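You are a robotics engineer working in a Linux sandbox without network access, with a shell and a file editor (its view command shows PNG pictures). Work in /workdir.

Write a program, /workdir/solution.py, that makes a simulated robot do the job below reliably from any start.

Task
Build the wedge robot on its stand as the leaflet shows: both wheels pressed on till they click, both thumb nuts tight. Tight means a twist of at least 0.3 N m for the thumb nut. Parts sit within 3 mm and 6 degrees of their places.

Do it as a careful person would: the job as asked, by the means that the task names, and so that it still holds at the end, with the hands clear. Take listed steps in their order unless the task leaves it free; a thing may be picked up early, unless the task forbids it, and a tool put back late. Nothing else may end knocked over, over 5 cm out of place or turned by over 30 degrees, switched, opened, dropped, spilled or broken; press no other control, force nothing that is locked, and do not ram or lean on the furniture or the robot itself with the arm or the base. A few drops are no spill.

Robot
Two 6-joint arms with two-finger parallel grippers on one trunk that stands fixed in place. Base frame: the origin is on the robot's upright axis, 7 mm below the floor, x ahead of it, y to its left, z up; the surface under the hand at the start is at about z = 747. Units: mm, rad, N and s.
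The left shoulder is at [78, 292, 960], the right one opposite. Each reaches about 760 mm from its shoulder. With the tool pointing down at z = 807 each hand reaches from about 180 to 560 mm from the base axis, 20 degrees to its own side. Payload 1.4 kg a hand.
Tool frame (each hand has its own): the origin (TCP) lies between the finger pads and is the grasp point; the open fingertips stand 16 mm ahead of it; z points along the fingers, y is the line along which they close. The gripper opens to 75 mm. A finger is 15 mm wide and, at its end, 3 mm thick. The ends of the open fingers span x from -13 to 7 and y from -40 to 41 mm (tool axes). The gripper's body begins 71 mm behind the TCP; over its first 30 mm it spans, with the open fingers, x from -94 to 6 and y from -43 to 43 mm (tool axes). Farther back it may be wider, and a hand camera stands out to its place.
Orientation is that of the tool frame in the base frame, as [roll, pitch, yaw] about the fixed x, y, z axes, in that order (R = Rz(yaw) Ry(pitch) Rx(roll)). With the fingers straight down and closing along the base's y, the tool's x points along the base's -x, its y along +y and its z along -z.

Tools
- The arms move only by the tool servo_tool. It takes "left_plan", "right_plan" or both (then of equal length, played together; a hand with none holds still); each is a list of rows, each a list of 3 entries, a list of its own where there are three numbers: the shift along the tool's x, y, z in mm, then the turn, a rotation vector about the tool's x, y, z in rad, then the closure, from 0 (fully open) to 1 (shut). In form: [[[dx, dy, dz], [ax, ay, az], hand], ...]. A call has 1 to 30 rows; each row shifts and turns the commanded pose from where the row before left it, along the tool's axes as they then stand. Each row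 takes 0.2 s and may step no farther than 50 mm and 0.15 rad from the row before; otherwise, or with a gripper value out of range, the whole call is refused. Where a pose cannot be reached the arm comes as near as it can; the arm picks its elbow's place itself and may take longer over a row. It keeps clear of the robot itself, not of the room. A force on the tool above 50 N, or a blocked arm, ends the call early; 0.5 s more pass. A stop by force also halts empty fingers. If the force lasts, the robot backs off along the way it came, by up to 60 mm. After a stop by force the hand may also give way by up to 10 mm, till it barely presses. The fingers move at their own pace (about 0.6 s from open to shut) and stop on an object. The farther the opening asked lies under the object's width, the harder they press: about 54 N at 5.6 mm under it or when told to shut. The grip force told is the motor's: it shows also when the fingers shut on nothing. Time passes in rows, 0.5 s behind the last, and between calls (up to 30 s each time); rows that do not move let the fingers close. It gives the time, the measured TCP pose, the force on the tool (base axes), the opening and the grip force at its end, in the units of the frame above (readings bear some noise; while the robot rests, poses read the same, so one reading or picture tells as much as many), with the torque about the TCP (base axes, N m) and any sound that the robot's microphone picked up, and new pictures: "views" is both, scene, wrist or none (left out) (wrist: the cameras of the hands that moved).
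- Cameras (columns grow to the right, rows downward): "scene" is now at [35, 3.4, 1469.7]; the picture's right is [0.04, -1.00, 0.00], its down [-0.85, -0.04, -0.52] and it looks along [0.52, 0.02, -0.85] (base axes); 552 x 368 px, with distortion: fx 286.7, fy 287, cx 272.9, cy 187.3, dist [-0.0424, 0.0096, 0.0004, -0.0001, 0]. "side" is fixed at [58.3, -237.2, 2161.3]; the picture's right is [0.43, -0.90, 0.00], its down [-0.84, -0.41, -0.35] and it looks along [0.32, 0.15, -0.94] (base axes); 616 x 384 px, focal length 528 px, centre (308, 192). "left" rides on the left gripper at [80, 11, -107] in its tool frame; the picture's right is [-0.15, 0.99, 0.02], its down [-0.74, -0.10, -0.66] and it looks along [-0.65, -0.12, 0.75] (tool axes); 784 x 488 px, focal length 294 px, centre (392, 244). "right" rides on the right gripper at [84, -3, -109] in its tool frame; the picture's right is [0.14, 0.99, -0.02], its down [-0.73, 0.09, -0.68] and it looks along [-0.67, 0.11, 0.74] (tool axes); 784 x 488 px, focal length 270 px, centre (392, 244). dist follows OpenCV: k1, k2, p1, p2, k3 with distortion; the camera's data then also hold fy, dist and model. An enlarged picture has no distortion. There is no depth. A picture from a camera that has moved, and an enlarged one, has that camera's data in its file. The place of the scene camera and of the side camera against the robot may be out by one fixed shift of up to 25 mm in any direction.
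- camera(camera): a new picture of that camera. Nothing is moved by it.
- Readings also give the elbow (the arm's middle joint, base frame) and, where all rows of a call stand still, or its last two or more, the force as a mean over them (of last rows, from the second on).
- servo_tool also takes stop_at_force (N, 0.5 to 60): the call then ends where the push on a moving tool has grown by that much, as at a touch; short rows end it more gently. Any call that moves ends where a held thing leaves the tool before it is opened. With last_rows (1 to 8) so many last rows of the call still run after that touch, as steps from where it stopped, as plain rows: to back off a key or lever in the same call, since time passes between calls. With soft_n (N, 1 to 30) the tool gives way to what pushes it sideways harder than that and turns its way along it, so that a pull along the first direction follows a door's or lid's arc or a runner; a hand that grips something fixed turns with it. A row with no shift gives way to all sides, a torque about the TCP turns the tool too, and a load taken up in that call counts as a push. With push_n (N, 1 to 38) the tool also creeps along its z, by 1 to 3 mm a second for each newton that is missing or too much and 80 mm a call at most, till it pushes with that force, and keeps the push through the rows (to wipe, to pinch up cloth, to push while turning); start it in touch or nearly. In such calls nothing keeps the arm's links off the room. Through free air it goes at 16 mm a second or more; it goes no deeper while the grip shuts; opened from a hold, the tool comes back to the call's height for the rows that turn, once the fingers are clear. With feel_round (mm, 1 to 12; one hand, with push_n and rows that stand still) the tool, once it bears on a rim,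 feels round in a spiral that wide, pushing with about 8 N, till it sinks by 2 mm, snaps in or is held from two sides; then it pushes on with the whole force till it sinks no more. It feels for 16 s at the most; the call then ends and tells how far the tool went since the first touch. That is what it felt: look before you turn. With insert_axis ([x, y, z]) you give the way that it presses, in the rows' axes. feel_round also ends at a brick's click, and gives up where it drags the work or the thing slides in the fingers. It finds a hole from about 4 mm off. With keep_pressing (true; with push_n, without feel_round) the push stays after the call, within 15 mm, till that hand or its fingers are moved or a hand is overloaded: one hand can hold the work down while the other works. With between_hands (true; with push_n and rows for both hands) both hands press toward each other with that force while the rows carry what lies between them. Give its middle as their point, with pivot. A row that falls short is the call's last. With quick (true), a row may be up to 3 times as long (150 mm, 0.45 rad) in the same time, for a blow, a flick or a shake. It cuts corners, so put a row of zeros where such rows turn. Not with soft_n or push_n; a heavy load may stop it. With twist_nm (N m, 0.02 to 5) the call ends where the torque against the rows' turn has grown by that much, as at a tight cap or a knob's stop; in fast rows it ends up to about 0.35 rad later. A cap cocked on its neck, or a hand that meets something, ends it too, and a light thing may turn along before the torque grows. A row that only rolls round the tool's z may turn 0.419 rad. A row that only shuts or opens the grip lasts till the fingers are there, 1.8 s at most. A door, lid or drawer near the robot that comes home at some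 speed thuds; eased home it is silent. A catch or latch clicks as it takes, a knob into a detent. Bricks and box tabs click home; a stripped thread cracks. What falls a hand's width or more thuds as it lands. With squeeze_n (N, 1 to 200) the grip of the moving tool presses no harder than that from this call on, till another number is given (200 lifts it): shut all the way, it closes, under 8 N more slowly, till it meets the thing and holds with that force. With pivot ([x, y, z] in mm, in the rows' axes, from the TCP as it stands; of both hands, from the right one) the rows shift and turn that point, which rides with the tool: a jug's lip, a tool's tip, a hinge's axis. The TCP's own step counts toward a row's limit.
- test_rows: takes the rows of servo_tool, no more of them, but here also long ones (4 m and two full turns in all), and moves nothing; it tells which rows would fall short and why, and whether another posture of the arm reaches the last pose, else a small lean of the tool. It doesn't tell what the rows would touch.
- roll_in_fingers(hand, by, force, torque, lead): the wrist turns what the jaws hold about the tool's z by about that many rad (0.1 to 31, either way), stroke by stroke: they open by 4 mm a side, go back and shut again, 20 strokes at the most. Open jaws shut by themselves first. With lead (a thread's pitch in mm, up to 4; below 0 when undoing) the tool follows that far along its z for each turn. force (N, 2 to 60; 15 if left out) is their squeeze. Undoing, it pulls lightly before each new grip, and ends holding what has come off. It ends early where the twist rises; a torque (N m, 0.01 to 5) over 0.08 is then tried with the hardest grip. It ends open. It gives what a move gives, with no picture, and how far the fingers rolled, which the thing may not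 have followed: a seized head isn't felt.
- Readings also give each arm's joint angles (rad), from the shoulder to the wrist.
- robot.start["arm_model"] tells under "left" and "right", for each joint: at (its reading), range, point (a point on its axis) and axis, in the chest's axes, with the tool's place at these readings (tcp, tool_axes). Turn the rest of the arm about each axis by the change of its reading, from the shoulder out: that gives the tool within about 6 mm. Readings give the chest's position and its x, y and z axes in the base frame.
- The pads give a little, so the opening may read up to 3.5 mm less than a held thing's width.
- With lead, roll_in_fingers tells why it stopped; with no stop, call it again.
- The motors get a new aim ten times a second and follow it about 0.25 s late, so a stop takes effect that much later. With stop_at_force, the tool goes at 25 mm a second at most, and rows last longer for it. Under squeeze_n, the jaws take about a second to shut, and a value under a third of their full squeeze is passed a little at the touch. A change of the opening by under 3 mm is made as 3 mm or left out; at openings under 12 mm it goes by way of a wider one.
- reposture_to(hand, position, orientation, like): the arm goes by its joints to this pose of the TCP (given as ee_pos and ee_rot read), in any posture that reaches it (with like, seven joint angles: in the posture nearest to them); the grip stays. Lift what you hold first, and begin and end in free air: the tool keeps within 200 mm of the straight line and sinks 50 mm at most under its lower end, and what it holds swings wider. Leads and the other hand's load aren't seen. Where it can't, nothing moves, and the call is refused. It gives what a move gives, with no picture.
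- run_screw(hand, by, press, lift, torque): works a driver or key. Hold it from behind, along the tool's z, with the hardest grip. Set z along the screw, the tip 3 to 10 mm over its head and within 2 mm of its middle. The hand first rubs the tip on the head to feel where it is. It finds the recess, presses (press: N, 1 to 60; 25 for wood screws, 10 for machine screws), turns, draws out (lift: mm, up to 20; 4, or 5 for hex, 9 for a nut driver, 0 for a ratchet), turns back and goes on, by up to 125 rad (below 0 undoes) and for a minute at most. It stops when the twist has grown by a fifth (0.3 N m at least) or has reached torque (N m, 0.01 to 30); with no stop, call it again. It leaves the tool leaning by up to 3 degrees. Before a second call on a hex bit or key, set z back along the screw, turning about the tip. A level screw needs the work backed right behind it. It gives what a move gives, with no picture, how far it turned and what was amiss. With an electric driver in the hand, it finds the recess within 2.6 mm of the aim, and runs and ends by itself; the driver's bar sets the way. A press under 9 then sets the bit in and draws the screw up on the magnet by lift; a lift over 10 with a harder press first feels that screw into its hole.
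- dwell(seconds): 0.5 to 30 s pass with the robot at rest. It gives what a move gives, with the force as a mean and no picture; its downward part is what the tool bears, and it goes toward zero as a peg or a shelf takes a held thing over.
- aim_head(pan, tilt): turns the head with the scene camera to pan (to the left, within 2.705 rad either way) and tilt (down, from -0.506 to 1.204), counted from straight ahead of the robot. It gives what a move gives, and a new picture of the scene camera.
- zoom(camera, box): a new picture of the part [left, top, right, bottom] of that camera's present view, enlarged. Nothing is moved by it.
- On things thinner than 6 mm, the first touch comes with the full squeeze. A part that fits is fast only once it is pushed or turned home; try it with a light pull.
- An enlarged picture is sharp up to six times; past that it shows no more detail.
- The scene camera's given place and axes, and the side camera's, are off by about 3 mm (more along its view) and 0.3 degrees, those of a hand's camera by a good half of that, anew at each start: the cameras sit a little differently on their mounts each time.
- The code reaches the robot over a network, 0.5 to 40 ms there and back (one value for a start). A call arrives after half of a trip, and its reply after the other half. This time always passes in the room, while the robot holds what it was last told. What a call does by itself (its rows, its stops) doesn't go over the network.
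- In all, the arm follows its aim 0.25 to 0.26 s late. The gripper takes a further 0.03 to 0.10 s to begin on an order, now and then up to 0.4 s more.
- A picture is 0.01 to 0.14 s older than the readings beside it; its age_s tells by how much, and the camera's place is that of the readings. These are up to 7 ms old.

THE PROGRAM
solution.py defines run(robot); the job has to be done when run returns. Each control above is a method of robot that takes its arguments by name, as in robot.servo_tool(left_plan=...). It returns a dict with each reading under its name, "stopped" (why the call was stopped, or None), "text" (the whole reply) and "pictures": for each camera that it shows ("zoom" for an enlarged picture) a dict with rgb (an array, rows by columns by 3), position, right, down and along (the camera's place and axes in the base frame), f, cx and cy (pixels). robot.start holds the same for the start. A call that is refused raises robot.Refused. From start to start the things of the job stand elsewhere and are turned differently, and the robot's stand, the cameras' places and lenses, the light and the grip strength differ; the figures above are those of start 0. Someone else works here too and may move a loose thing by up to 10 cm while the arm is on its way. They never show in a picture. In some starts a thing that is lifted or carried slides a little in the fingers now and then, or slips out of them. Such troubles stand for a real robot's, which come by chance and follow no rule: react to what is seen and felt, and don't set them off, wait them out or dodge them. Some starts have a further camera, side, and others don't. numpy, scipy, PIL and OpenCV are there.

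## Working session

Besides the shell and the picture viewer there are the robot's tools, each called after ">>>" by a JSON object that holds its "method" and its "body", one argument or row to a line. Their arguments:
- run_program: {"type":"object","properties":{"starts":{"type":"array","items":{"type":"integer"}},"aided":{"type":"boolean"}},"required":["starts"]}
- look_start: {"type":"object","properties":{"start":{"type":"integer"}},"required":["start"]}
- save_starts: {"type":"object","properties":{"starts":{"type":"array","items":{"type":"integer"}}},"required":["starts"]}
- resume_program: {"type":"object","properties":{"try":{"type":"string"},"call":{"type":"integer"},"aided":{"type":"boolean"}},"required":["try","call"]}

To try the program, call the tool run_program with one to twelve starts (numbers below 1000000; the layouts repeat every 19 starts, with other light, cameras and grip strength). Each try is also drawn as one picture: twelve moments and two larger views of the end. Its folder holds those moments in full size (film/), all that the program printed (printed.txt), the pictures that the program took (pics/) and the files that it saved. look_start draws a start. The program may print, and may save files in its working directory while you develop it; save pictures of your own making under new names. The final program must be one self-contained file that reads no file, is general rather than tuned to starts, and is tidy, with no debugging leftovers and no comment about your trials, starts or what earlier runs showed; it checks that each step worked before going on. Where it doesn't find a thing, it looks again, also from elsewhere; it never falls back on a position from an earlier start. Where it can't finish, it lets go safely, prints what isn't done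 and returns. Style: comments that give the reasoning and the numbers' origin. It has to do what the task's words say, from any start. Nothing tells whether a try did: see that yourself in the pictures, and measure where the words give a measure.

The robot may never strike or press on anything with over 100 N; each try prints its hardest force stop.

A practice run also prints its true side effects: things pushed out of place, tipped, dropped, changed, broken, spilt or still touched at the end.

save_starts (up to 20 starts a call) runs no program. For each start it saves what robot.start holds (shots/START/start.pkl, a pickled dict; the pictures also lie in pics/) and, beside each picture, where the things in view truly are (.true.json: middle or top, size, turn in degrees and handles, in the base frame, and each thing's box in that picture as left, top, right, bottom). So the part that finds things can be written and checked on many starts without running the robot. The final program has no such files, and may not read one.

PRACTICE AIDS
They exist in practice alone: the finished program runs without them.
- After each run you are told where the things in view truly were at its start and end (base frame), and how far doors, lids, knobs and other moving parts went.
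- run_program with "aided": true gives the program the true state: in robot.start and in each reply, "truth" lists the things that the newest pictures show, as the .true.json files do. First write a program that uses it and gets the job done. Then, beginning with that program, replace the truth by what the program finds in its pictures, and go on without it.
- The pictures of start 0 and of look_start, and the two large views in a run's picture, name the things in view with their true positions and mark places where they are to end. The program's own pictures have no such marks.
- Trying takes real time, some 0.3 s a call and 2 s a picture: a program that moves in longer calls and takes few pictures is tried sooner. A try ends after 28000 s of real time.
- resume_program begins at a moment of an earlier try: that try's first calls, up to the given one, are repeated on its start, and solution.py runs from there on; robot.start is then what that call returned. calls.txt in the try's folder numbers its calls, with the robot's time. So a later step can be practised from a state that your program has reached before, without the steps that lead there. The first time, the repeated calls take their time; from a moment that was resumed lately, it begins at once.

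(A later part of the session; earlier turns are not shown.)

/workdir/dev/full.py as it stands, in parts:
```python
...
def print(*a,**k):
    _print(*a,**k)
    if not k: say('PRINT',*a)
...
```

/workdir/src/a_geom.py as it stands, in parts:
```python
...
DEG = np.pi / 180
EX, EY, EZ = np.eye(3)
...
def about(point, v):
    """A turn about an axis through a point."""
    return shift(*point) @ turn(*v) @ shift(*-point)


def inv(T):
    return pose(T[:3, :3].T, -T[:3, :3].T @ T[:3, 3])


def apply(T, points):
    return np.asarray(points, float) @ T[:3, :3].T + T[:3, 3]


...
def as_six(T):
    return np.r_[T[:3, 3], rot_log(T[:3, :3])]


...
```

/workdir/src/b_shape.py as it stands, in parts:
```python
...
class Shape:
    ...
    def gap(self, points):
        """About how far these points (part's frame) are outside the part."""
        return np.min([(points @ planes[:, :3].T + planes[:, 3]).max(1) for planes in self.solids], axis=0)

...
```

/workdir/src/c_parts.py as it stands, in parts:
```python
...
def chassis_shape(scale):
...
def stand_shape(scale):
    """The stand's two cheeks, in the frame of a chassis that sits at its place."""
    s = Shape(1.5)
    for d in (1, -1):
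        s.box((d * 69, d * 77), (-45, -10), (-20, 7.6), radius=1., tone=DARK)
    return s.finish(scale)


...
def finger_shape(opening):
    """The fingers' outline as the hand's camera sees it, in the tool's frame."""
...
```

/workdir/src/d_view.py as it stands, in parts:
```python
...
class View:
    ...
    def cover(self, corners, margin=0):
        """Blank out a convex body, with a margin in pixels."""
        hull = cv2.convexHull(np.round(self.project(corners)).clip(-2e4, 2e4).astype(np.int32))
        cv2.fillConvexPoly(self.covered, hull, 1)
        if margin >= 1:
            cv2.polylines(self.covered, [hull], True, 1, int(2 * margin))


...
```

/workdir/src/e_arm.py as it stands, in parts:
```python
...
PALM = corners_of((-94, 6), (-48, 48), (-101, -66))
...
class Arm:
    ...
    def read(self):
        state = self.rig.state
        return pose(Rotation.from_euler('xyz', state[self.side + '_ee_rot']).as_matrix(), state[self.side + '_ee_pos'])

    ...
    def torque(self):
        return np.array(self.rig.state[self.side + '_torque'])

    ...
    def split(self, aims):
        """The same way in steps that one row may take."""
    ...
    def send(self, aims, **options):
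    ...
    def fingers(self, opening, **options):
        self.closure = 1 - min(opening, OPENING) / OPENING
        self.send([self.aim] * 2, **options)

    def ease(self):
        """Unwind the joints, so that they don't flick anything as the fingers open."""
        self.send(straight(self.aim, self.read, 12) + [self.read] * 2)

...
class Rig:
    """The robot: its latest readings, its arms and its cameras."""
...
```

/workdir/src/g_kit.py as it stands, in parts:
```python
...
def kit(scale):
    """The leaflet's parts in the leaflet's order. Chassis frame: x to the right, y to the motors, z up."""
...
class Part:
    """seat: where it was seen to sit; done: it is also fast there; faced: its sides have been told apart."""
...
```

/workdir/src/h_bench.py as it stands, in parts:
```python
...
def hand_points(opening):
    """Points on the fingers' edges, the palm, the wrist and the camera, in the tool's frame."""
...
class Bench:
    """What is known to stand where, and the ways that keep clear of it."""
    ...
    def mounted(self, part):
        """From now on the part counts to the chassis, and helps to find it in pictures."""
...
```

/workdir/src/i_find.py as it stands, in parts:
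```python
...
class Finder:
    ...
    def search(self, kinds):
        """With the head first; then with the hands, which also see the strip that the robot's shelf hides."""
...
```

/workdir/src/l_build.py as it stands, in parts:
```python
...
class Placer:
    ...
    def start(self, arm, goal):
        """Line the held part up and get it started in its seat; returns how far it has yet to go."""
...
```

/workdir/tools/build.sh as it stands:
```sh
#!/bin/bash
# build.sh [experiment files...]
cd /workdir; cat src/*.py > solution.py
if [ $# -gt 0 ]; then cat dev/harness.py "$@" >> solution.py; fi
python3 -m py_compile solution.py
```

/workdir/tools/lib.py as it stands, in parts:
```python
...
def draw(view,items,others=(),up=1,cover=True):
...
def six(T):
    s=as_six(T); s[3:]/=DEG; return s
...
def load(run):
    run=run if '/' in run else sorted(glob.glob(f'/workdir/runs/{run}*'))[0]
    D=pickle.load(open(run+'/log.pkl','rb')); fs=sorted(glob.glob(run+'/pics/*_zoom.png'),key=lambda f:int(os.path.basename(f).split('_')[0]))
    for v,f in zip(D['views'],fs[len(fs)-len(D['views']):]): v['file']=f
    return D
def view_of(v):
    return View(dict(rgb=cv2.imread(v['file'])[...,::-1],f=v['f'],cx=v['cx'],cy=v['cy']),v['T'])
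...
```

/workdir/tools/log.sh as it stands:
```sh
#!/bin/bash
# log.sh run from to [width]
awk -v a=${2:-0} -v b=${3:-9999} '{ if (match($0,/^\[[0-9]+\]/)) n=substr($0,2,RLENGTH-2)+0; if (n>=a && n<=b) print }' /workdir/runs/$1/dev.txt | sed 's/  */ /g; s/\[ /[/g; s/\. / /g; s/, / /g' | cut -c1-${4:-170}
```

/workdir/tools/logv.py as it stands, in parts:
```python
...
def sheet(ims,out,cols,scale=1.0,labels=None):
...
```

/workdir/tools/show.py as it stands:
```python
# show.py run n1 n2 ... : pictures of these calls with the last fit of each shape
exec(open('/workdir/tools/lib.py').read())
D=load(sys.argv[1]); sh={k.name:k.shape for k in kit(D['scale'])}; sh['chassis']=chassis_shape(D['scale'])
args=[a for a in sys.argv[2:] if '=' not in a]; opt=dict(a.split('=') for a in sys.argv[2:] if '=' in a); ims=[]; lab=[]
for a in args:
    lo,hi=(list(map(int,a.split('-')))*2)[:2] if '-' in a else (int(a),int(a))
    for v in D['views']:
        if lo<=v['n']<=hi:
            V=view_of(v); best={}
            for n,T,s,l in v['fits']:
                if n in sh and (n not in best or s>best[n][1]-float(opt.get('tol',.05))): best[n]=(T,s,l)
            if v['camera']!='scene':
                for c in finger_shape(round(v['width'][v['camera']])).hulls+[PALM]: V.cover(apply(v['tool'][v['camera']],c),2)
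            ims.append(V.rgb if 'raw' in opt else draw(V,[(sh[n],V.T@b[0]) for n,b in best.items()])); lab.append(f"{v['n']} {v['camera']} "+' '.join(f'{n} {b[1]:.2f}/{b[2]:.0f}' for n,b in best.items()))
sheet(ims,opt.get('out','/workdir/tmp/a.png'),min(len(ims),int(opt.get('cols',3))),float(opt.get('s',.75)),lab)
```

View /workdir/tmp/a.png

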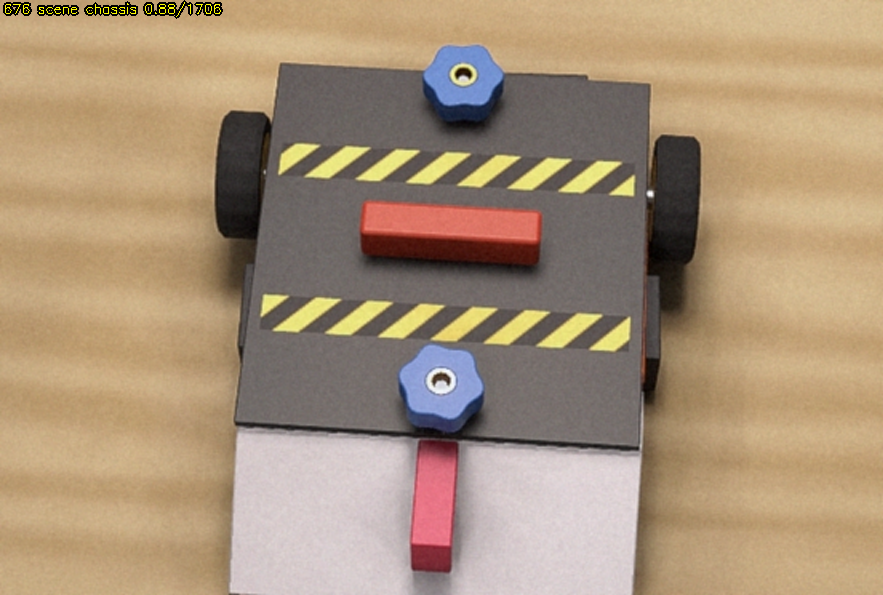

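```bash
cd /workdir && cat >> tools/lib.py <<'E'
def built(D,upto=99):
    class R: arms=[]
    b=Bench(R,D['scale'],np.eye(4)); n=0
    for k in b.kinds:
        for s in k.seats:
            if n<upto: p=Part(k,s); p.seat=s; b.parts.append(p); b.mounted(p); n+=1
    return b
E
cat > tmp/t.py <<'E'
exec(open('/workdir/tools/lib.py').read())
ims=[]
for r,n in(('4',676),('4',677),('2',653),('37',767)):
    D=load('022_start'+r); b=built(D); v=[v for v in D['views'] if v['n']==n][0]; V=view_of(v)
    print([(x[0],round(x[2],2),round(x[3])) for x in v['fits']])
    T=V.T@max((x for x in v['fits'] if x[0]=='chassis'),key=lambda x:x[2])[1]; S=V.T@v['fits'][-1][1]; print(six(inv(T)@S))
    ims.append(draw(V,[(stand_shape(D['scale']),S)],[(b.assembly,T)],up=1.5))
sheet(ims,'tmp/a.png',2,1,None or ['']*4)
E
python3 tmp/t.py
```

```text
[('chassis', np.float64(0.88), 1706), ('chassis', np.float64(0.88), 1706), ('?', np.float64(0.49), 96)]
[ 1.08  4.68 -0.02  0.    0.   -0.64]
[('chassis', np.float64(0.88), 1706), ('chassis', np.float64(0.88), 1706), ('?', np.float64(0.52), 96)]
[ 0.71  6.74  0.02 -0.    0.    0.29]
[('chassis', np.float64(0.83), 1905), ('chassis', np.float64(0.83), 1906), ('?', np.float64(0.69), 87)]
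[-1.67 14.53 -0.03  0.   -0.01  1.98]
[('chassis', np.float64(0.86), 1806), ('chassis', np.float64(0.86), 1807), ('?', np.float64(0.75), 98)]
[ 1.25  1.12  0.01 -0.    0.01 -0.81]
```

View /workdir/tmp/a.png

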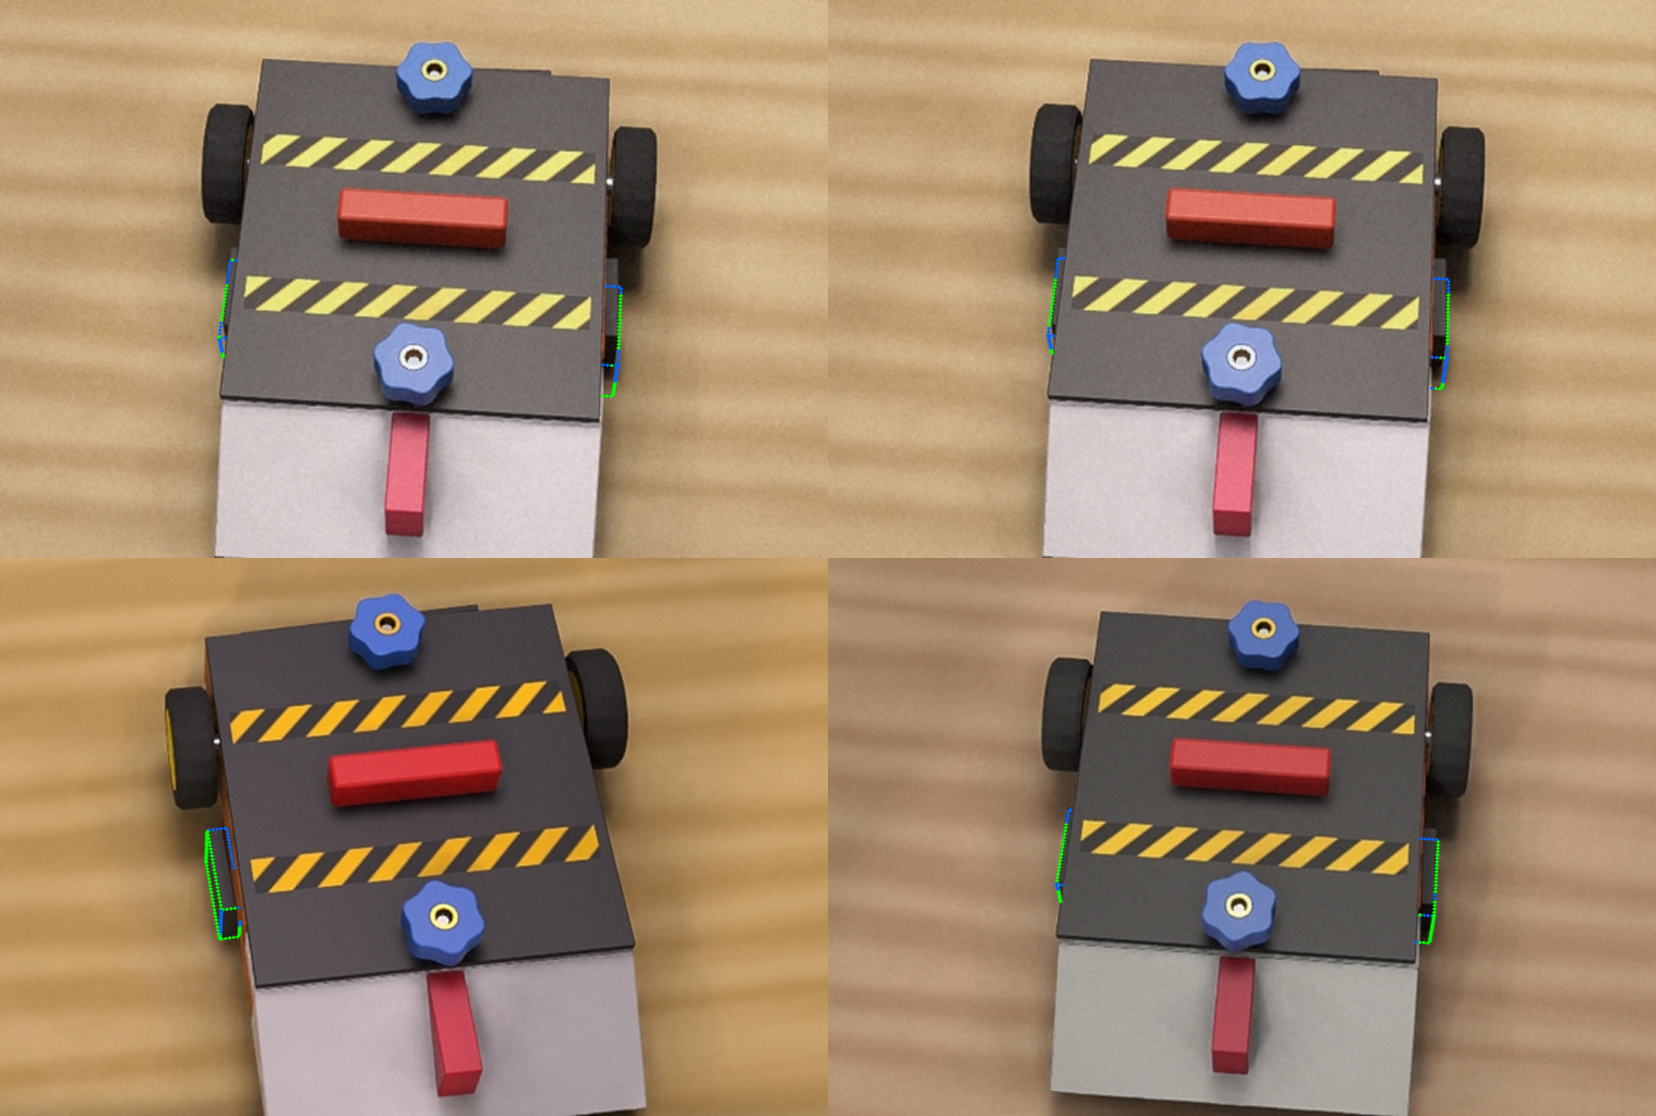

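```bash
cd /workdir && cat > dev/xt.py <<'E'
def run(robot):
    D=pickle.load(open('/workdir/runs/022_start2/log.pkl','rb'))
    class F: start=pickle.load(open('/workdir/shots/2/start.pkl','rb'))
    rig=Rig(F); rig.robot=robot; rig.state=robot.start; arm=rig.arms[1]; arm.aim=D['log'][495]['aim']['right']; arm.closure=1.
    arm.ease(); arm.fingers(0,squeeze_n=200); A=arm.aim; p=apply(A,(0,0,10)); out=[]
    for k in range(1,26):
        try: r=arm.send([about(p,-k*1.5*DEG*EZ)@A]*3)
        except Trouble as t: print(t); break
        t=[t for t in r['truth'] if 'nut' in t['name'] and t['centre'][2]>790]; c=[t for t in r['truth'] if 'plate' in t['name']]
        out.append(f"{-as_six(arm.read@inv(A))[5]/DEG:.0f}:{arm.torque[2]*100:.0f} n{t and t[0]['yaw']:.0f} p{c and c[0]['yaw']:.0f} w{arm.width}"+r['text'].partition('heard:')[2][:20])
        if arm.torque[2]>1.5: break
    print(' | '.join(out))
E
tools/build.sh dev/xt.py
```

```text
(no output)
```

>>> {"method": "resume_program", "body": {
  "try": "022_start2",
  "call": 496,
  "aided": true
}}

```text
start 2: the program crashed; ended at 1072 s after 0 calls; force stops 0; side effects: wedge nut0 is still touched; picture: runs/023_start2/film.png
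truly, at the start (base frame, mm): gear motor middle [392.0, 50.0, 757.0], turned 102.0 degrees; gear motor middle [437.0, -214.0, 757.0], turned -100.0 degrees; battery pack middle [358.0, 183.0, 757.0], turned -55.0 degrees; radio receiver middle [388.0, -435.0, 756.0], turned -170.0 degrees; front ramp middle [458.0, 253.0, 762.0], turned -5.0 degrees; top plate middle [524.0, -336.0, 757.0], turned 99.0 degrees; robot wheel middle [287.0, 112.0, 770.0], turned 121.0 degrees; robot wheel middle [341.0, -304.0, 770.0], turned 8.0 degrees; thumb nut middle [363.0, -246.0, 754.0], turned 140.0 degrees; thumb nut middle [244.0, 101.0, 754.0], turned 126.0 degrees; robot chassis middle [419.0, -70.0, 788.0], turned -82.0 degrees; wedge work board middle [409.0, -71.0, 755.0], turned -82.0 degrees
truly, at the end (base frame, mm): gear motor middle [438.0, -16.0, 781.0], turned -169.0 degrees; gear motor middle [449.0, -120.0, 781.0], turned 12.0 degrees; battery pack middle [392.0, -51.0, 781.0], turned -84.0 degrees; radio receiver middle [399.0, -113.0, 780.0], turned -84.0 degrees; front ramp middle [322.0, -82.0, 778.0], turned -84.0 degrees; top plate middle [409.0, -72.0, 805.0], turned -83.0 degrees; robot wheel middle [434.0, 12.0, 781.0], turned 7.0 degrees; robot wheel middle [452.0, -148.0, 781.0], turned 6.0 degrees; thumb nut middle [347.0, -78.0, 805.0], turned -107.0 degrees; thumb nut middle [244.0, 102.0, 754.0], turned 126.0 degrees; robot chassis middle [410.0, -71.0, 788.0], turned -84.0 degrees; wedge work board middle [409.0, -71.0, 755.0], turned -82.0 degrees; wedge robot leaflet middle [739.0, -4.0, 870.0], turned -69.0 degrees
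Traceback (most recent call last):
  File "solution.py", line 2242, in run
    arm.ease(); arm.fingers(0,squeeze_n=200); A=arm.aim; p=apply(A,(0,0,10)); out=[]
    ~~~~~~~~^^
  File "solution.py", line 822, in ease
    self.send(straight(self.aim, self.read, 12) + [self.read] * 2)
    ~~~~~~~~~^^^^^^^^^^^^^^^^^^^^^^^^^^^^^^^^^^^^^^^^^^^^^^^^^^^^^
  File "solution.py", line 782, in send
    reply = self.rig.call('servo_tool', **{self.side + '_plan': self.rows(aims[i:i + 30])}, **options)
  File "solution.py", line 2176, in _logged
    if len(LOG)>LIMIT[0] or time.time()-T_START>LIMIT[1]: say('HALT'); raise Halt()
                                                                       ^^^^^^^^^^^^
<run_path>.Halt
```

```bash
cd /workdir && sed -i '1i LIMIT[:]=[400,9000]' dev/xt.py && tools/build.sh dev/xt.py
```

```text
(no output)
```

>>> {"method": "resume_program", "body": {
  "try": "022_start2",
  "call": 496,
  "aided": true
}}

```text
start 2: the program ran to its end; ended at 1103 s after 27 calls; force stops 0; side effects: wedge nut0 is still touched; picture: runs/024_start2/film.png
truly, at the start (base frame, mm): gear motor middle [392.0, 50.0, 757.0], turned 102.0 degrees; gear motor middle [437.0, -214.0, 757.0], turned -100.0 degrees; battery pack middle [358.0, 183.0, 757.0], turned -55.0 degrees; radio receiver middle [388.0, -435.0, 756.0], turned -170.0 degrees; front ramp middle [458.0, 253.0, 762.0], turned -5.0 degrees; top plate middle [524.0, -336.0, 757.0], turned 99.0 degrees; robot wheel middle [287.0, 112.0, 770.0], turned 121.0 degrees; robot wheel middle [341.0, -304.0, 770.0], turned 8.0 degrees; thumb nut middle [363.0, -246.0, 754.0], turned 140.0 degrees; thumb nut middle [244.0, 101.0, 754.0], turned 126.0 degrees; robot chassis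 middle [419.0, -70.0, 788.0], turned -82.0 degrees; wedge work board middle [409.0, -71.0, 755.0], turned -82.0 degrees
truly, at the end (base frame, mm): front ramp middle [322.0, -82.0, 778.0], turned -84.0 degrees; top plate middle [409.0, -72.0, 805.0], turned -83.0 degrees; robot wheel middle [434.0, 11.0, 781.0], turned 6.0 degrees; robot wheel middle [452.0, -148.0, 781.0], turned 6.0 degrees; thumb nut middle [347.0, -78.0, 805.0], turned -136.0 degrees; thumb nut middle [244.0, 102.0, 754.0], turned 126.0 degrees; robot chassis middle [410.0, -72.0, 788.0], turned -84.0 degrees; wedge work board middle [409.0, -71.0, 755.0], turned -82.0 degrees; wedge robot leaflet middle [739.0, -4.0, 870.0], turned -69.0 degrees
-0:14 n-107 p-83 w25.2 | 0:23 n-107 p-83 w25.2 | 1:33 n-108 p-83 w25.2 | 2:36 n-109 p-83 w25.2 | 3:44 n-109 p-83 w25.2 | 4:51 n-110 p-83 w25.2 | 5:56 n-112 p-83 w25.2 | 6:56 n-113 p-83 w25.2 | 8:55 n-115 p-83 w25.2 | 9:61 n-116 p-83 w25.2 | 11:62 n-117 p-83 w25.2 | 12:66 n-118 p-83 w25.2 | 14:66 n-120 p-83 w25.2 | 15:68 n-121 p-83 w25.2 | 17:70 n-123 p-83 w25.3 | 18:69 n-124 p-83 w25.3 | 19:79 n-125 p-83 w25.3 | 20:75 n-126 p-83 w25.3 | 22:79 n-128 p-83 w25.3 | 23:86 n-129 p-83 w25.3 | 24:86 n-130 p-83 w25.3 | 26:89 n-131 p-83 w25.3 | 27:91 n-133 p-83 w25.3 | 28:94 n-134 p-83 w25.3 | 30:100 n-136 p-83 w25.3
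```

```bash
cd /workdir && cat > tools/asm.py <<'E'
# asm.py run upto n... : assembly fit overlays
exec(open('/workdir/tools/lib.py').read())
ims=[];lab=[]
for a in sys.argv[1:]:
    r,upto,n=a.split(':'); D=load(r); b=built(D,int(upto)); v=[v for v in D['views'] if v['n']==int(n)][0]; V=view_of(v)
    if v['camera']!='scene':
        for c in finger_shape(round(v['width'][v['camera']])).hulls+[PALM]: V.cover(apply(v['tool'][v['camera']],c),2)
    x=max((x for x in v['fits'] if x[0]=='chassis'),key=lambda x:x[2]); T=V.T@x[1]; print(six(T),[(x[0][:3],round(x[2],2)) for x in v['fits'] if x[0]=='chassis'])
    ims.append(draw(V,[(b.assembly,T)])); lab.append(a)
sheet(ims,'/workdir/tmp/a.png',2,1,lab)
E
grep "PRINT" runs/022_start4/dev.txt runs/022_start37/dev.txt | grep -v stand | cut -c1-100; python3 tools/asm.py 022_start2:9:521 022_start2:9:538
```

```text
runs/022_start4/dev.txt:[503] PRINT the right arm was stopped: stopped in row 5 (right hand): the he
runs/022_start4/dev.txt:[545] PRINT the nut turns without going down
runs/022_start4/dev.txt:[682] PRINT The wedge robot is built.
runs/022_start37/dev.txt:[88] PRINT the motor does not sit in its place
runs/022_start37/dev.txt:[683] PRINT the nut turns without going down
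runs/022_start37/dev.txt:[767] PRINT The wedge robot is built.
[414.31 -72.44 767.3    0.07  -0.14 -80.91] [('cha', np.float64(0.77)), ('cha', np.float64(0.75))]
[413.06 -70.38 767.76   0.11  -0.02 -80.3 ] [('cha', np.float64(0.64)), ('cha', np.float64(0.64)), ('cha', np.float64(0.64)), ('cha', np.float64(0.64)), ('cha', np.float64(0.64))]
```

View /workdir/tmp/a.png

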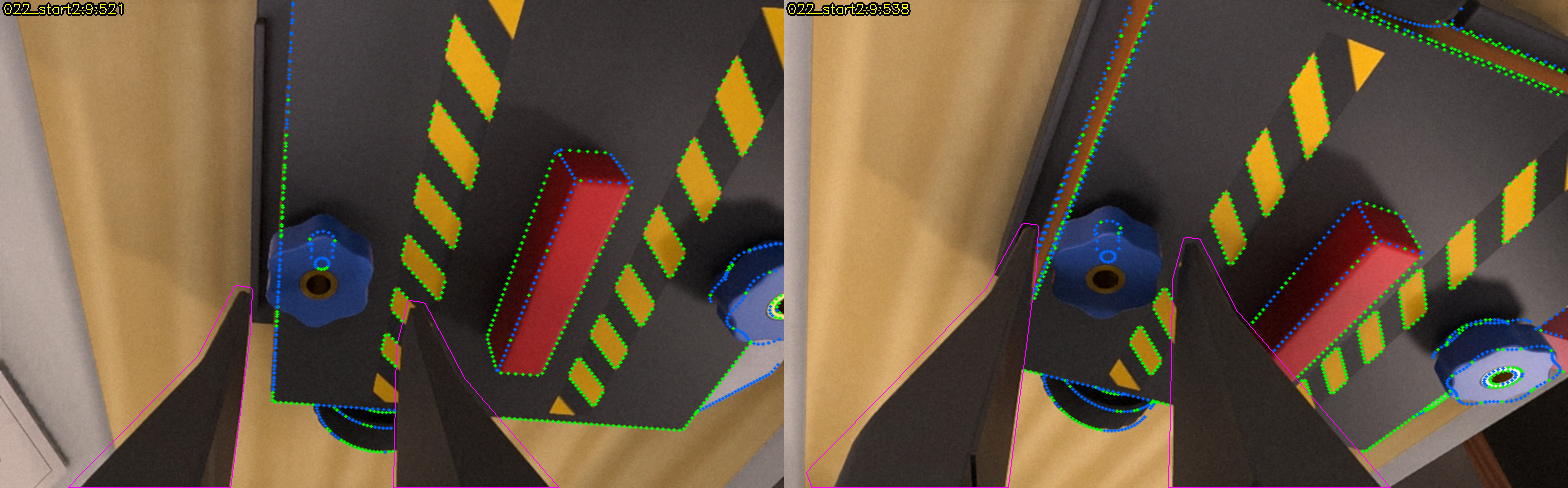

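```bash
cd /workdir && tools/log.sh 022_start4 495 560 150 | grep -v TEXT| sed 's/ chassis\[.*//; s/; the comm.*//' ; tools/log.sh 022_start37 600 700 150 | grep inspect | awk '{printf "%s %s|",$5,$(NF-7)}'; echo; tools/log.sh 022_start37 66 112 170; tools/log.sh 022_start2 195 240 170 | grep -v TEXT| sed 's/ chassis\[.*//; s/; the comm.*//'
```

```text
[497] check True nut@[255 -381 750.] faced True nut 0.99/201
[502] take True width 24.7
[503] STOP servo_tool stopped in row 5 (right hand): the held thing left the tool
[503] PRINT the right arm was stopped: stopped in row 5 (right hand): the held thing left the tool
[507] identify nut 0.96/204 [250 -373 756.]
[507] add nut@[252 -373 751.]
[507] next_move nut@[252 -373 751.] right cost 3.6 w 27 open 49 lean -10 last True to [486 -9 796.]
[509] check True nut@[253 -373 750.] faced True nut 0.99/203
[513] take True width 24.7
[516] gauge [1 1 29.9 1.1 0.5 -0.7] nut 1.00/149 chas 0.66/971 F[2 2 0.] nut[494 -12 833] y25 t1
[518] gauge [1.7 0.6 12.9 0.3 0.1 0.3] nut 1.00/151 chas 0.69/966 F[1 1 -0.] nut[494 -12 816] y26 t1
[521] gauge [-0.8 -0.1 2.9 -0 0.1 -0.2] nut 0.97/150 chas 0.68/930 F[-0 0 1.] nut[496 -12 808] y26 t0
[525] inspect [0.1 0.5 2 0.2 -0.3 -120.1] nut 0.98/199 chas 0.71/1044 nut[496 -12 807] y26 t0
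[525] stroke_range right 0.25 35 240
[527] inspect [-0 0.3 3.4 0.5 0.1 -120.1] nut 1.00/185 chas 0.83/1193 nut[496 -12 807] y26 t0
[533] stroke -155:0 w 25.0
[537] inspect [0.7 1.6 5 0.9 0.4 -89.7] nut 0.79/183 chas 0.65/1194 nut[495 -12 807] y-178 t0
[541] stroke 174:2 w 25.2
[545] inspect [1.7 2.5 5.9 0.8 0.6 -89.6] nut 0.72/180 chas 0.64/1182 nut[494 -12 806] y3 t0
[545] PRINT the nut turns without going down
[550] inspect [-0.1 1.8 3.5 0.9 0.4 -88.3] nut 0.85/178 chas 0.81/946 nut[494 -12 806] y3 t0
[550] stroke_range right 0.25 35 240
[552] inspect [0.2 1.3 4.7 -0.5 0.9 -88.9] nut 0.75/183 chas 0.64/1377 nut[494 -12 806] y3 t0
[557] stroke 176:7 w 25.2
1.5 816]|1.5 816]|1 815]|0.2 815]|-1.3 814]|1.2 814]|0 814]|0.1 814]|
[70] take True width 19.8
[72] gauge [-4 1.1 47 -0.2 0.3 -0.2] moto 0.98/93 chas 0.82/1326 F[0 1 0.] motor[431 29 838] y102 t90 chassis[397 -13 797] y-94 t0
[74] gauge [-6.9 -0 28.3 0.3 0.3 -0.1] moto 0.91/95 chas 0.83/1398 F[-1 -0 -0.] motor[432 26 820] y48 t90 chassis[397 -13 797] y-94 t0
[78] gauge [1.1 0.2 4.2 -0.2 -0.8 0.3] moto 0.74/80 chas 0.79/1269 F[-2 0 1.] motor[432 33 795] y-115 t90 chassis[397 -13 797] y-93 t0
[80] gauge [0.8 -0.7 3.9 0.2 -0.4 -0.5] moto 0.86/81 chas 0.80/1258 F[-1 0 9.] motor[433 34 795] y9 t90 chassis[398 -12 797] y-94 t0
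[82] gauge [-0.7 -0.2 4.4 -0.5 -0.3 0.6] moto 0.71/85 chas 0.80/1262 F[-1 0 10.] motor[433 34 795] y1 t90 chassis[398 -12 797] y-94 t0
[84] gauge [-0.5 -0.3 3.8 0.5 0.4 0.1] moto 0.74/80 chas 0.81/1300 F[-2 -2 12.] motor[433 34 795] y19 t90 chassis[398 -12 797] y-94 t0
[88] inspect [-0.6 -0.1 3.5 0.5 0.9 0.5] moto 0.79/174 chas 0.83/1449 motor[433 34 794] y52 t91 chassis[398 -12 797] y-94 t0
[88] PRINT the motor does not sit in its place
[91] next_move motor@[427 36 793.] left cost 4.5 w 21 open 43 lean 5 last True to [428 49 790.]
[96] check True motor@[427 36 793.] faced True moto 0.93/188
[102] take True width 19.8
[104] gauge [-7 -5 32.7 2.5 2.9 -0.7] moto 0.89/134 chas 0.59/1576 F[-0 0 -0.] motor[435 30 834] y93 t91 chassis[397 -12 802] y-93 t4
[106] gauge [-3.5 0.4 28 0.2 0.5 0.3] moto 0.93/131 chas 0.88/1463 F[0 0 -0.] motor[430 31 829] y-138 t88 chassis[397 -12 802] y-93 t4
[110] gauge [-0.6 0.3 2.9 -3.6 0.2 -0.1] moto 0.84/118 chas 0.86/1247 F[0 -0 1.] motor[431 36 800] y-134 t87 chassis[397 -11 800] y-93 t3
[112] gauge [-0.9 0.3 3.1 -5.4 -2.8 0.3] moto 0.88/112 chas 0.88/1206 F[3 -1 10.] motor[433 36 797] y-71 t87 chassis[399 -11 802] y-94 t5
[196] gauge [-0.3 -0.1 27.3 -0.7 -0.1 -0.1] rece 0.92/102 chas 0.75/1633 F[0 -0 0.] receiver[409 -113 808] y-82 t1
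[198] gauge [-1 0.3 10.6 1 -0.2 0.3] rece 0.95/101 chas 0.78/1490 F[0 -0 -0.] receiver[410 -114 792] y-82 t1
[201] gauge [-0 0.4 1.4 -0.5 -0.2 -0.1] rece 0.97/74 chas 0.73/1415 F[0 -0 0.] receiver[408 -112 781] y-82 t1
[203] gauge [0.1 0.1 1.3 -0.1 0.1 -0.4] rece 0.95/73 chas 0.76/1424 F[-2 -1 11.] receiver[408 -112 781] y-83 t1
[207] inspect [0.4 -0.1 0.1 0.5 -0.8 179.7] rece 0.92/134 chas 0.73/1726 receiver[408 -112 780] y-82 t0
[207] mounted receiver t=577
[207] next_move battery@[356 182 761.] left cost 2.3 w 30 open 52 lean 10 last True to [401 -50 772.]
[212] check True battery@[355 182 756.] faced True batt 0.98/279
[216] take True width 29.2
[217] STOP servo_tool stopped in row 5 (left hand): the held thing left the tool
[217] PRINT the left arm was stopped: stopped in row 5 (left hand): the held thing left the tool
[221] PRINT the battery slipped out; it is set down as it was gripped
[225] set_down 
[225] next_move battery@[356 181 765.] left cost 2.3 w 30 open 52 lean 10 last True to [401 -50 772.]
[227] check True battery@[354 186 756.] faced True batt 0.98/284
[231] take True width 29.2
[233] gauge [3.9 -1.2 24.4 0.1 -0.1 0.8] batt 0.98/189 chas 0.76/1577 F[0 -0 0.] battery[401 -46 805] y-81 t0
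[235] gauge [0.7 1.1 6.6 0.2 0.3 -0.1] batt 0.97/188 chas 0.75/1470 F[1 -1 -1.] battery[399 -49 787] y-82 t0
[238] gauge [0.6 -0.1 4.4 -0.1 0 0 ] batt 0.97/180 chas 0.73/1478 F[-2 1 1.] battery[400 -50 785] y-82 t0
[240] gauge [-0.5 0.4 -0.4 1.2 -0 0 ] batt 0.96/152 chas 0.73/1499 F[-1 1 12.] battery[400 -50 781] y-82 t0
```

```bash
cd /workdir && cat > tools/depths.py <<'E'
import sys,re,glob
for r in sys.argv[1:]:
  for f in sorted(glob.glob(f'/workdir/runs/{r}*/dev.txt')):
    out=[]; last=None
    for l in open(f):
        m=re.match(r'\[(\d+)\] (gauge|inspect) \[(.*?)\] (\w+)',l)
        if m and m[4]!='nut':
            v=list(map(float,m[3].split())); d=v[0] if m[4]=='whee' else v[2]
            if m[4]!=last: out.append(m[4][:3]); last=m[4]
            F=re.search(r'F\[(.*?)\]',l); F=F and float(F[1].split()[2])
            if d<{'ramp':28,'plat':17}.get(m[4],13): out.append(f'={d:.1f}' if m[2]=='inspect' else f'{d:.0f}'+(f'({F:.0f})' if F>4 else ''))
    print(f.split('/')[3],' '.join(out))
E
python3 tools/depths.py 019 020 021 022; python3 tools/show.py 022_start37 84 88 106 cols=3 s=.7 raw=1
```

```text
019_start0 ram 14 -0 =0.0 pla 15 3 -0 =1.3
019_start2 
019_start23 ram 18 0 =0.3 pla 16 14 3 -0 =-0.4
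019_start37 ram 26 26 19 19(11) 18(8) 0 =1.4 pla 17 6 -0 =0.1
020_start2 
020_start37 
020_start38 
020_start4 
021_start2 mot 2 0(8) =-0.3 0 -1(10) =-0.7 whe 4 2 =2.1 =1.1 =0.1 3 1 =1.5 =1.6 =0.7 rec 12 6 11 0 0(12) =-0.0 bat 10 4 -0(10) =-0.3 ram 27 18 0 =0.0 pla 16 14 4 -1 =-0.5 8 -1 =-0.1 9 -1 =-0.1
021_start37 mot 2 1(10) =1.3 0 0(10) =-0.8 whe 3 0 =0.6 =0.7 =-0.1 13 5 6 1 =1.7 =0.7 =-0.3 rec 10 0 -1(8) =-0.7 bat 8 4 5 7 2 -0(10) =-0.3 ram 27 18 -0 =-0.2 pla 5 -0 =0.8
021_start38 mot 2 1(7) =0.3 3 -0(7) =0.0 whe 1 0 =1.0 =0.9 =-0.2 3 1 =0.4 =0.7 =-0.2 rec 12 0 -0(11) =-0.3 bat 10 2 -1(11) =0.6 ram 14 -0 =0.0 pla 14 1 -1 =-0.2
021_start4 mot -0 -1(8) =-0.4 2 2(10) =1.8 whe 3 0 =0.7 =1.6 =0.7 6 1 =1.1 =1.2 =-0.2 rec 9 3 3(10)
022_start2 mot 2 1(10) =1.2 -1 -1(10) =-0.9 whe 11 1 1 =1.8 =1.0 =-0.3 5 1 =0.8 =1.5 =0.8 rec 11 1 1(11) =0.1 bat 7 4 -0(12) =1.0 ram 17 -0 =0.1 pla 12 9 -0 =-0.2 =-0.4
022_start37 mot 4 4(9) 4(10) 4(12) =3.5 3 3(10) 2(11) =-0.2 2 1(10) =0.0 whe 10 1 0 =0.6 =0.7 =-0.3 4 1 =1.8 =0.7 =-0.2 rec 11 -1 -1(9) =-0.6 bat 9 3 -1(9) =-0.3 ram 26 18 -0 =-0.1 pla 5 -0 =0.7 =0.1 =0.0
022_start38 mot 1 1(8) =0.7 -0 -1(8) =-1.8 whe 1 0 =0.9 =1.0 =-0.2 2 1 =0.6 =0.8 =0.1 rec 12 -1 -1(11) =-1.3 bat 8 2 -0(11) =0.4 ram 15 -0 =-0.0 pla 17 5 -1 =1.1
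022_start4 mot 1 0(9) =0.3 -1 -1(10) =-0.8 whe 4 0 =0.9 =1.5 =0.4 6 0 =0.8 =0.8 =0.1 rec -1 -1(11) =-0.8 bat 9 4 -0(10) =-1.0 ram 20 -0 =0.1 pla 14 6 -1 =-0.1
```

View /workdir/tmp/a.png

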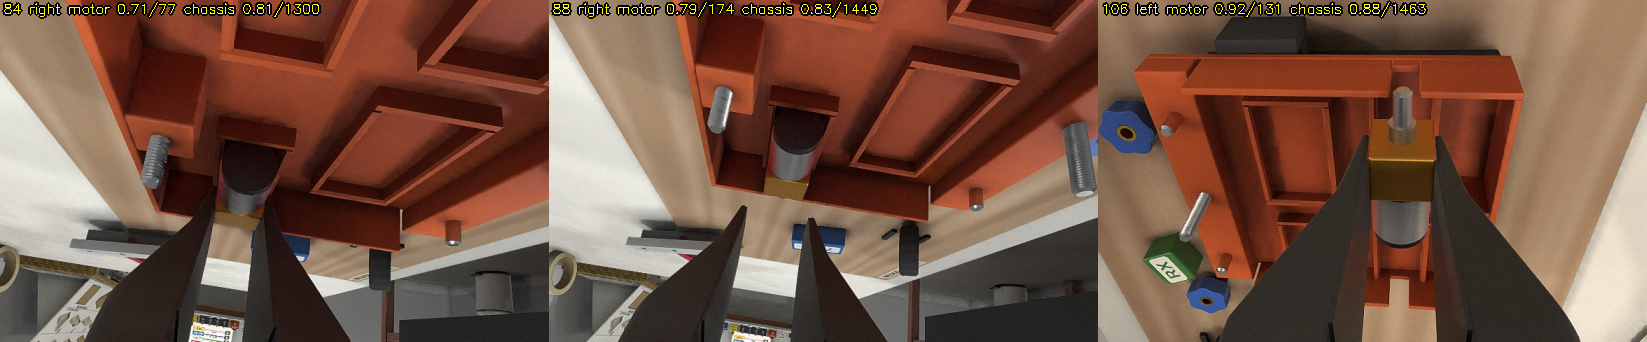

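```bash
cd /workdir && cat > tmp/t.py <<'E'
exec(open('/workdir/tools/lib.py').read())
for run in sorted(glob.glob('runs/02[12]*')):
    D=load(run); s=D['scale']; ch=chassis_shape(s); K={k.name:k for k in kit(s)}
    for v in D['views']:
        c=v['camera']
        if c=='scene': continue
        st=D['log'][v['n']-1]['state']
        f=[x for x in v['fits'] if x[0] in('motor',)]; g=[x for x in v['fits'] if x[0]=='chassis']
        if not f or not g or st[c+'_force'][2]<6: continue
        M=v['T']@max(f,key=lambda x:x[2])[1]; C=v['T']@max(g,key=lambda x:x[2])[1]; tool=v['tool'][c]
        P=hand_points(round(v['width'][c])); gap=ch.gap(apply(inv(C)@tool,P)); i=gap.argmin()
        rel=inv(C)@tool
        print(run[5:],v['n'],c,'depth %.1f'%((inv(C)@M)[2,3]-15*s),'tip z %.1f'%(apply(rel,P)[:,2].min()-12*s),'gap %.1f'%gap[i],P[i],'tool z',rel[:3,2],'tip',apply(rel,16*EZ))
E
python3 tmp/t.py | sed 's/  */ /g'
```

```text
021_start2 74 right depth 0.1 tip z 1.3 gap 1.6 [ -7.2 -14. 16.3] tool z [-0.07 0.01 -1. ] tip [-52.84 33.77 14.23]
021_start2 95 right depth -1.1 tip z 0.8 gap 1.1 [ 6.6 14. 16.3] tool z [-0.11 0. -0.99] tip [53.59 34.36 13.84]
021_start37 79 right depth 0.7 tip z 0.0 gap -0.1 [-10.7 -14.19 12.3 ] tool z [-0.58 -0.01 -0.82] tip [-56.77 32.36 15.47]
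021_start37 99 right depth 0.1 tip z -0.2 gap 0.4 [-7.2 13.5 16.3] tool z [ 0.14 -0.01 -0.99] tip [53.04 32.45 12.52]
021_start38 89 right depth 0.7 tip z -0.2 gap 0.1 [ 6.6 13.5 16.3] tool z [-0.5 0. -0.87] tip [-55.77 33.01 15. ]
021_start38 126 right depth -0.5 tip z 9.9 gap 7.1 [ 6.6 16.26 0.3 ] tool z [-0.66 0.01 -0.75] tip [44.43 33.15 26.1 ]
021_start4 76 left depth -0.6 tip z -0.5 gap -0.0 [ 6.6 14. 16.3] tool z [ 0.08 -0.02 -1. ] tip [-54.47 33.65 12.48]
021_start4 100 right depth 1.9 tip z -0.1 gap 0.2 [ 6.6 14. 16.3] tool z [-0.09 0.01 -1. ] tip [51.53 33.86 12.72]
022_start2 74 right depth 1.0 tip z -0.2 gap 0.1 [ -7.2 -14. 16.3] tool z [-0.04 0. -1. ] tip [-52.9 33.95 12.44]
022_start2 97 right depth -1.0 tip z 0.1 gap 0.4 [ 6.6 -14. 16.3] tool z [-0.08 -0.01 -1. ] tip [54.42 34.21 13.07]
022_start37 80 right depth 3.9 tip z 2.3 gap 0.2 [ -7.2 -13.5 16.3] tool z [-0.58 0. -0.82] tip [-57.02 32.92 17.65]
022_start37 82 right depth 4.4 tip z 2.3 gap 0.1 [ -7.2 -13.5 16.3] tool z [-0.58 -0. -0.82] tip [-57.05 32.9 17.6 ]
022_start37 84 right depth 3.8 tip z 1.9 gap 0.0 [-7.2 13.5 16.3] tool z [-0.57 -0.01 -0.82] tip [-57.15 32.88 17.33]
022_start37 112 left depth 3.1 tip z -0.1 gap 0.3 [ 6.6 -13.5 16.3] tool z [ 0.03 0.06 -1. ] tip [-52.69 32.13 12.52]
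022_start37 114 left depth 2.4 tip z -0.1 gap 0.2 [ 6.6 13.5 16.3] tool z [ 0.08 -0.03 -1. ] tip [-52.79 32.11 12.27]
022_start37 139 right depth 1.0 tip z -0.3 gap 0.5 [ -7.2 -10. 16.3] tool z [ 0.14 -0.03 -0.99] tip [52.03 32.64 12.59]
022_start38 94 right depth 0.7 tip z -0.0 gap 0.3 [ 6.6 -13.5 16.3] tool z [-0.5 -0. -0.86] tip [-57.11 32.89 15.15]
022_start38 131 right depth -0.6 tip z 10.7 gap 7.2 [ 6.6 -15.57 4.3 ] tool z [-0.65 0.01 -0.76] tip [44.74 33.09 26.88]
022_start4 73 left depth 0.4 tip z -0.4 gap -0.0 [ 6.6 14. 16.3] tool z [ 0.09 -0.01 -1. ] tip [-52.35 33.61 12.56]
022_start4 95 right depth -1.0 tip z 0.9 gap 1.2 [ 6.6 14. 16.3] tool z [-0.13 0. -0.99] tip [51.61 33.91 13.91]
```

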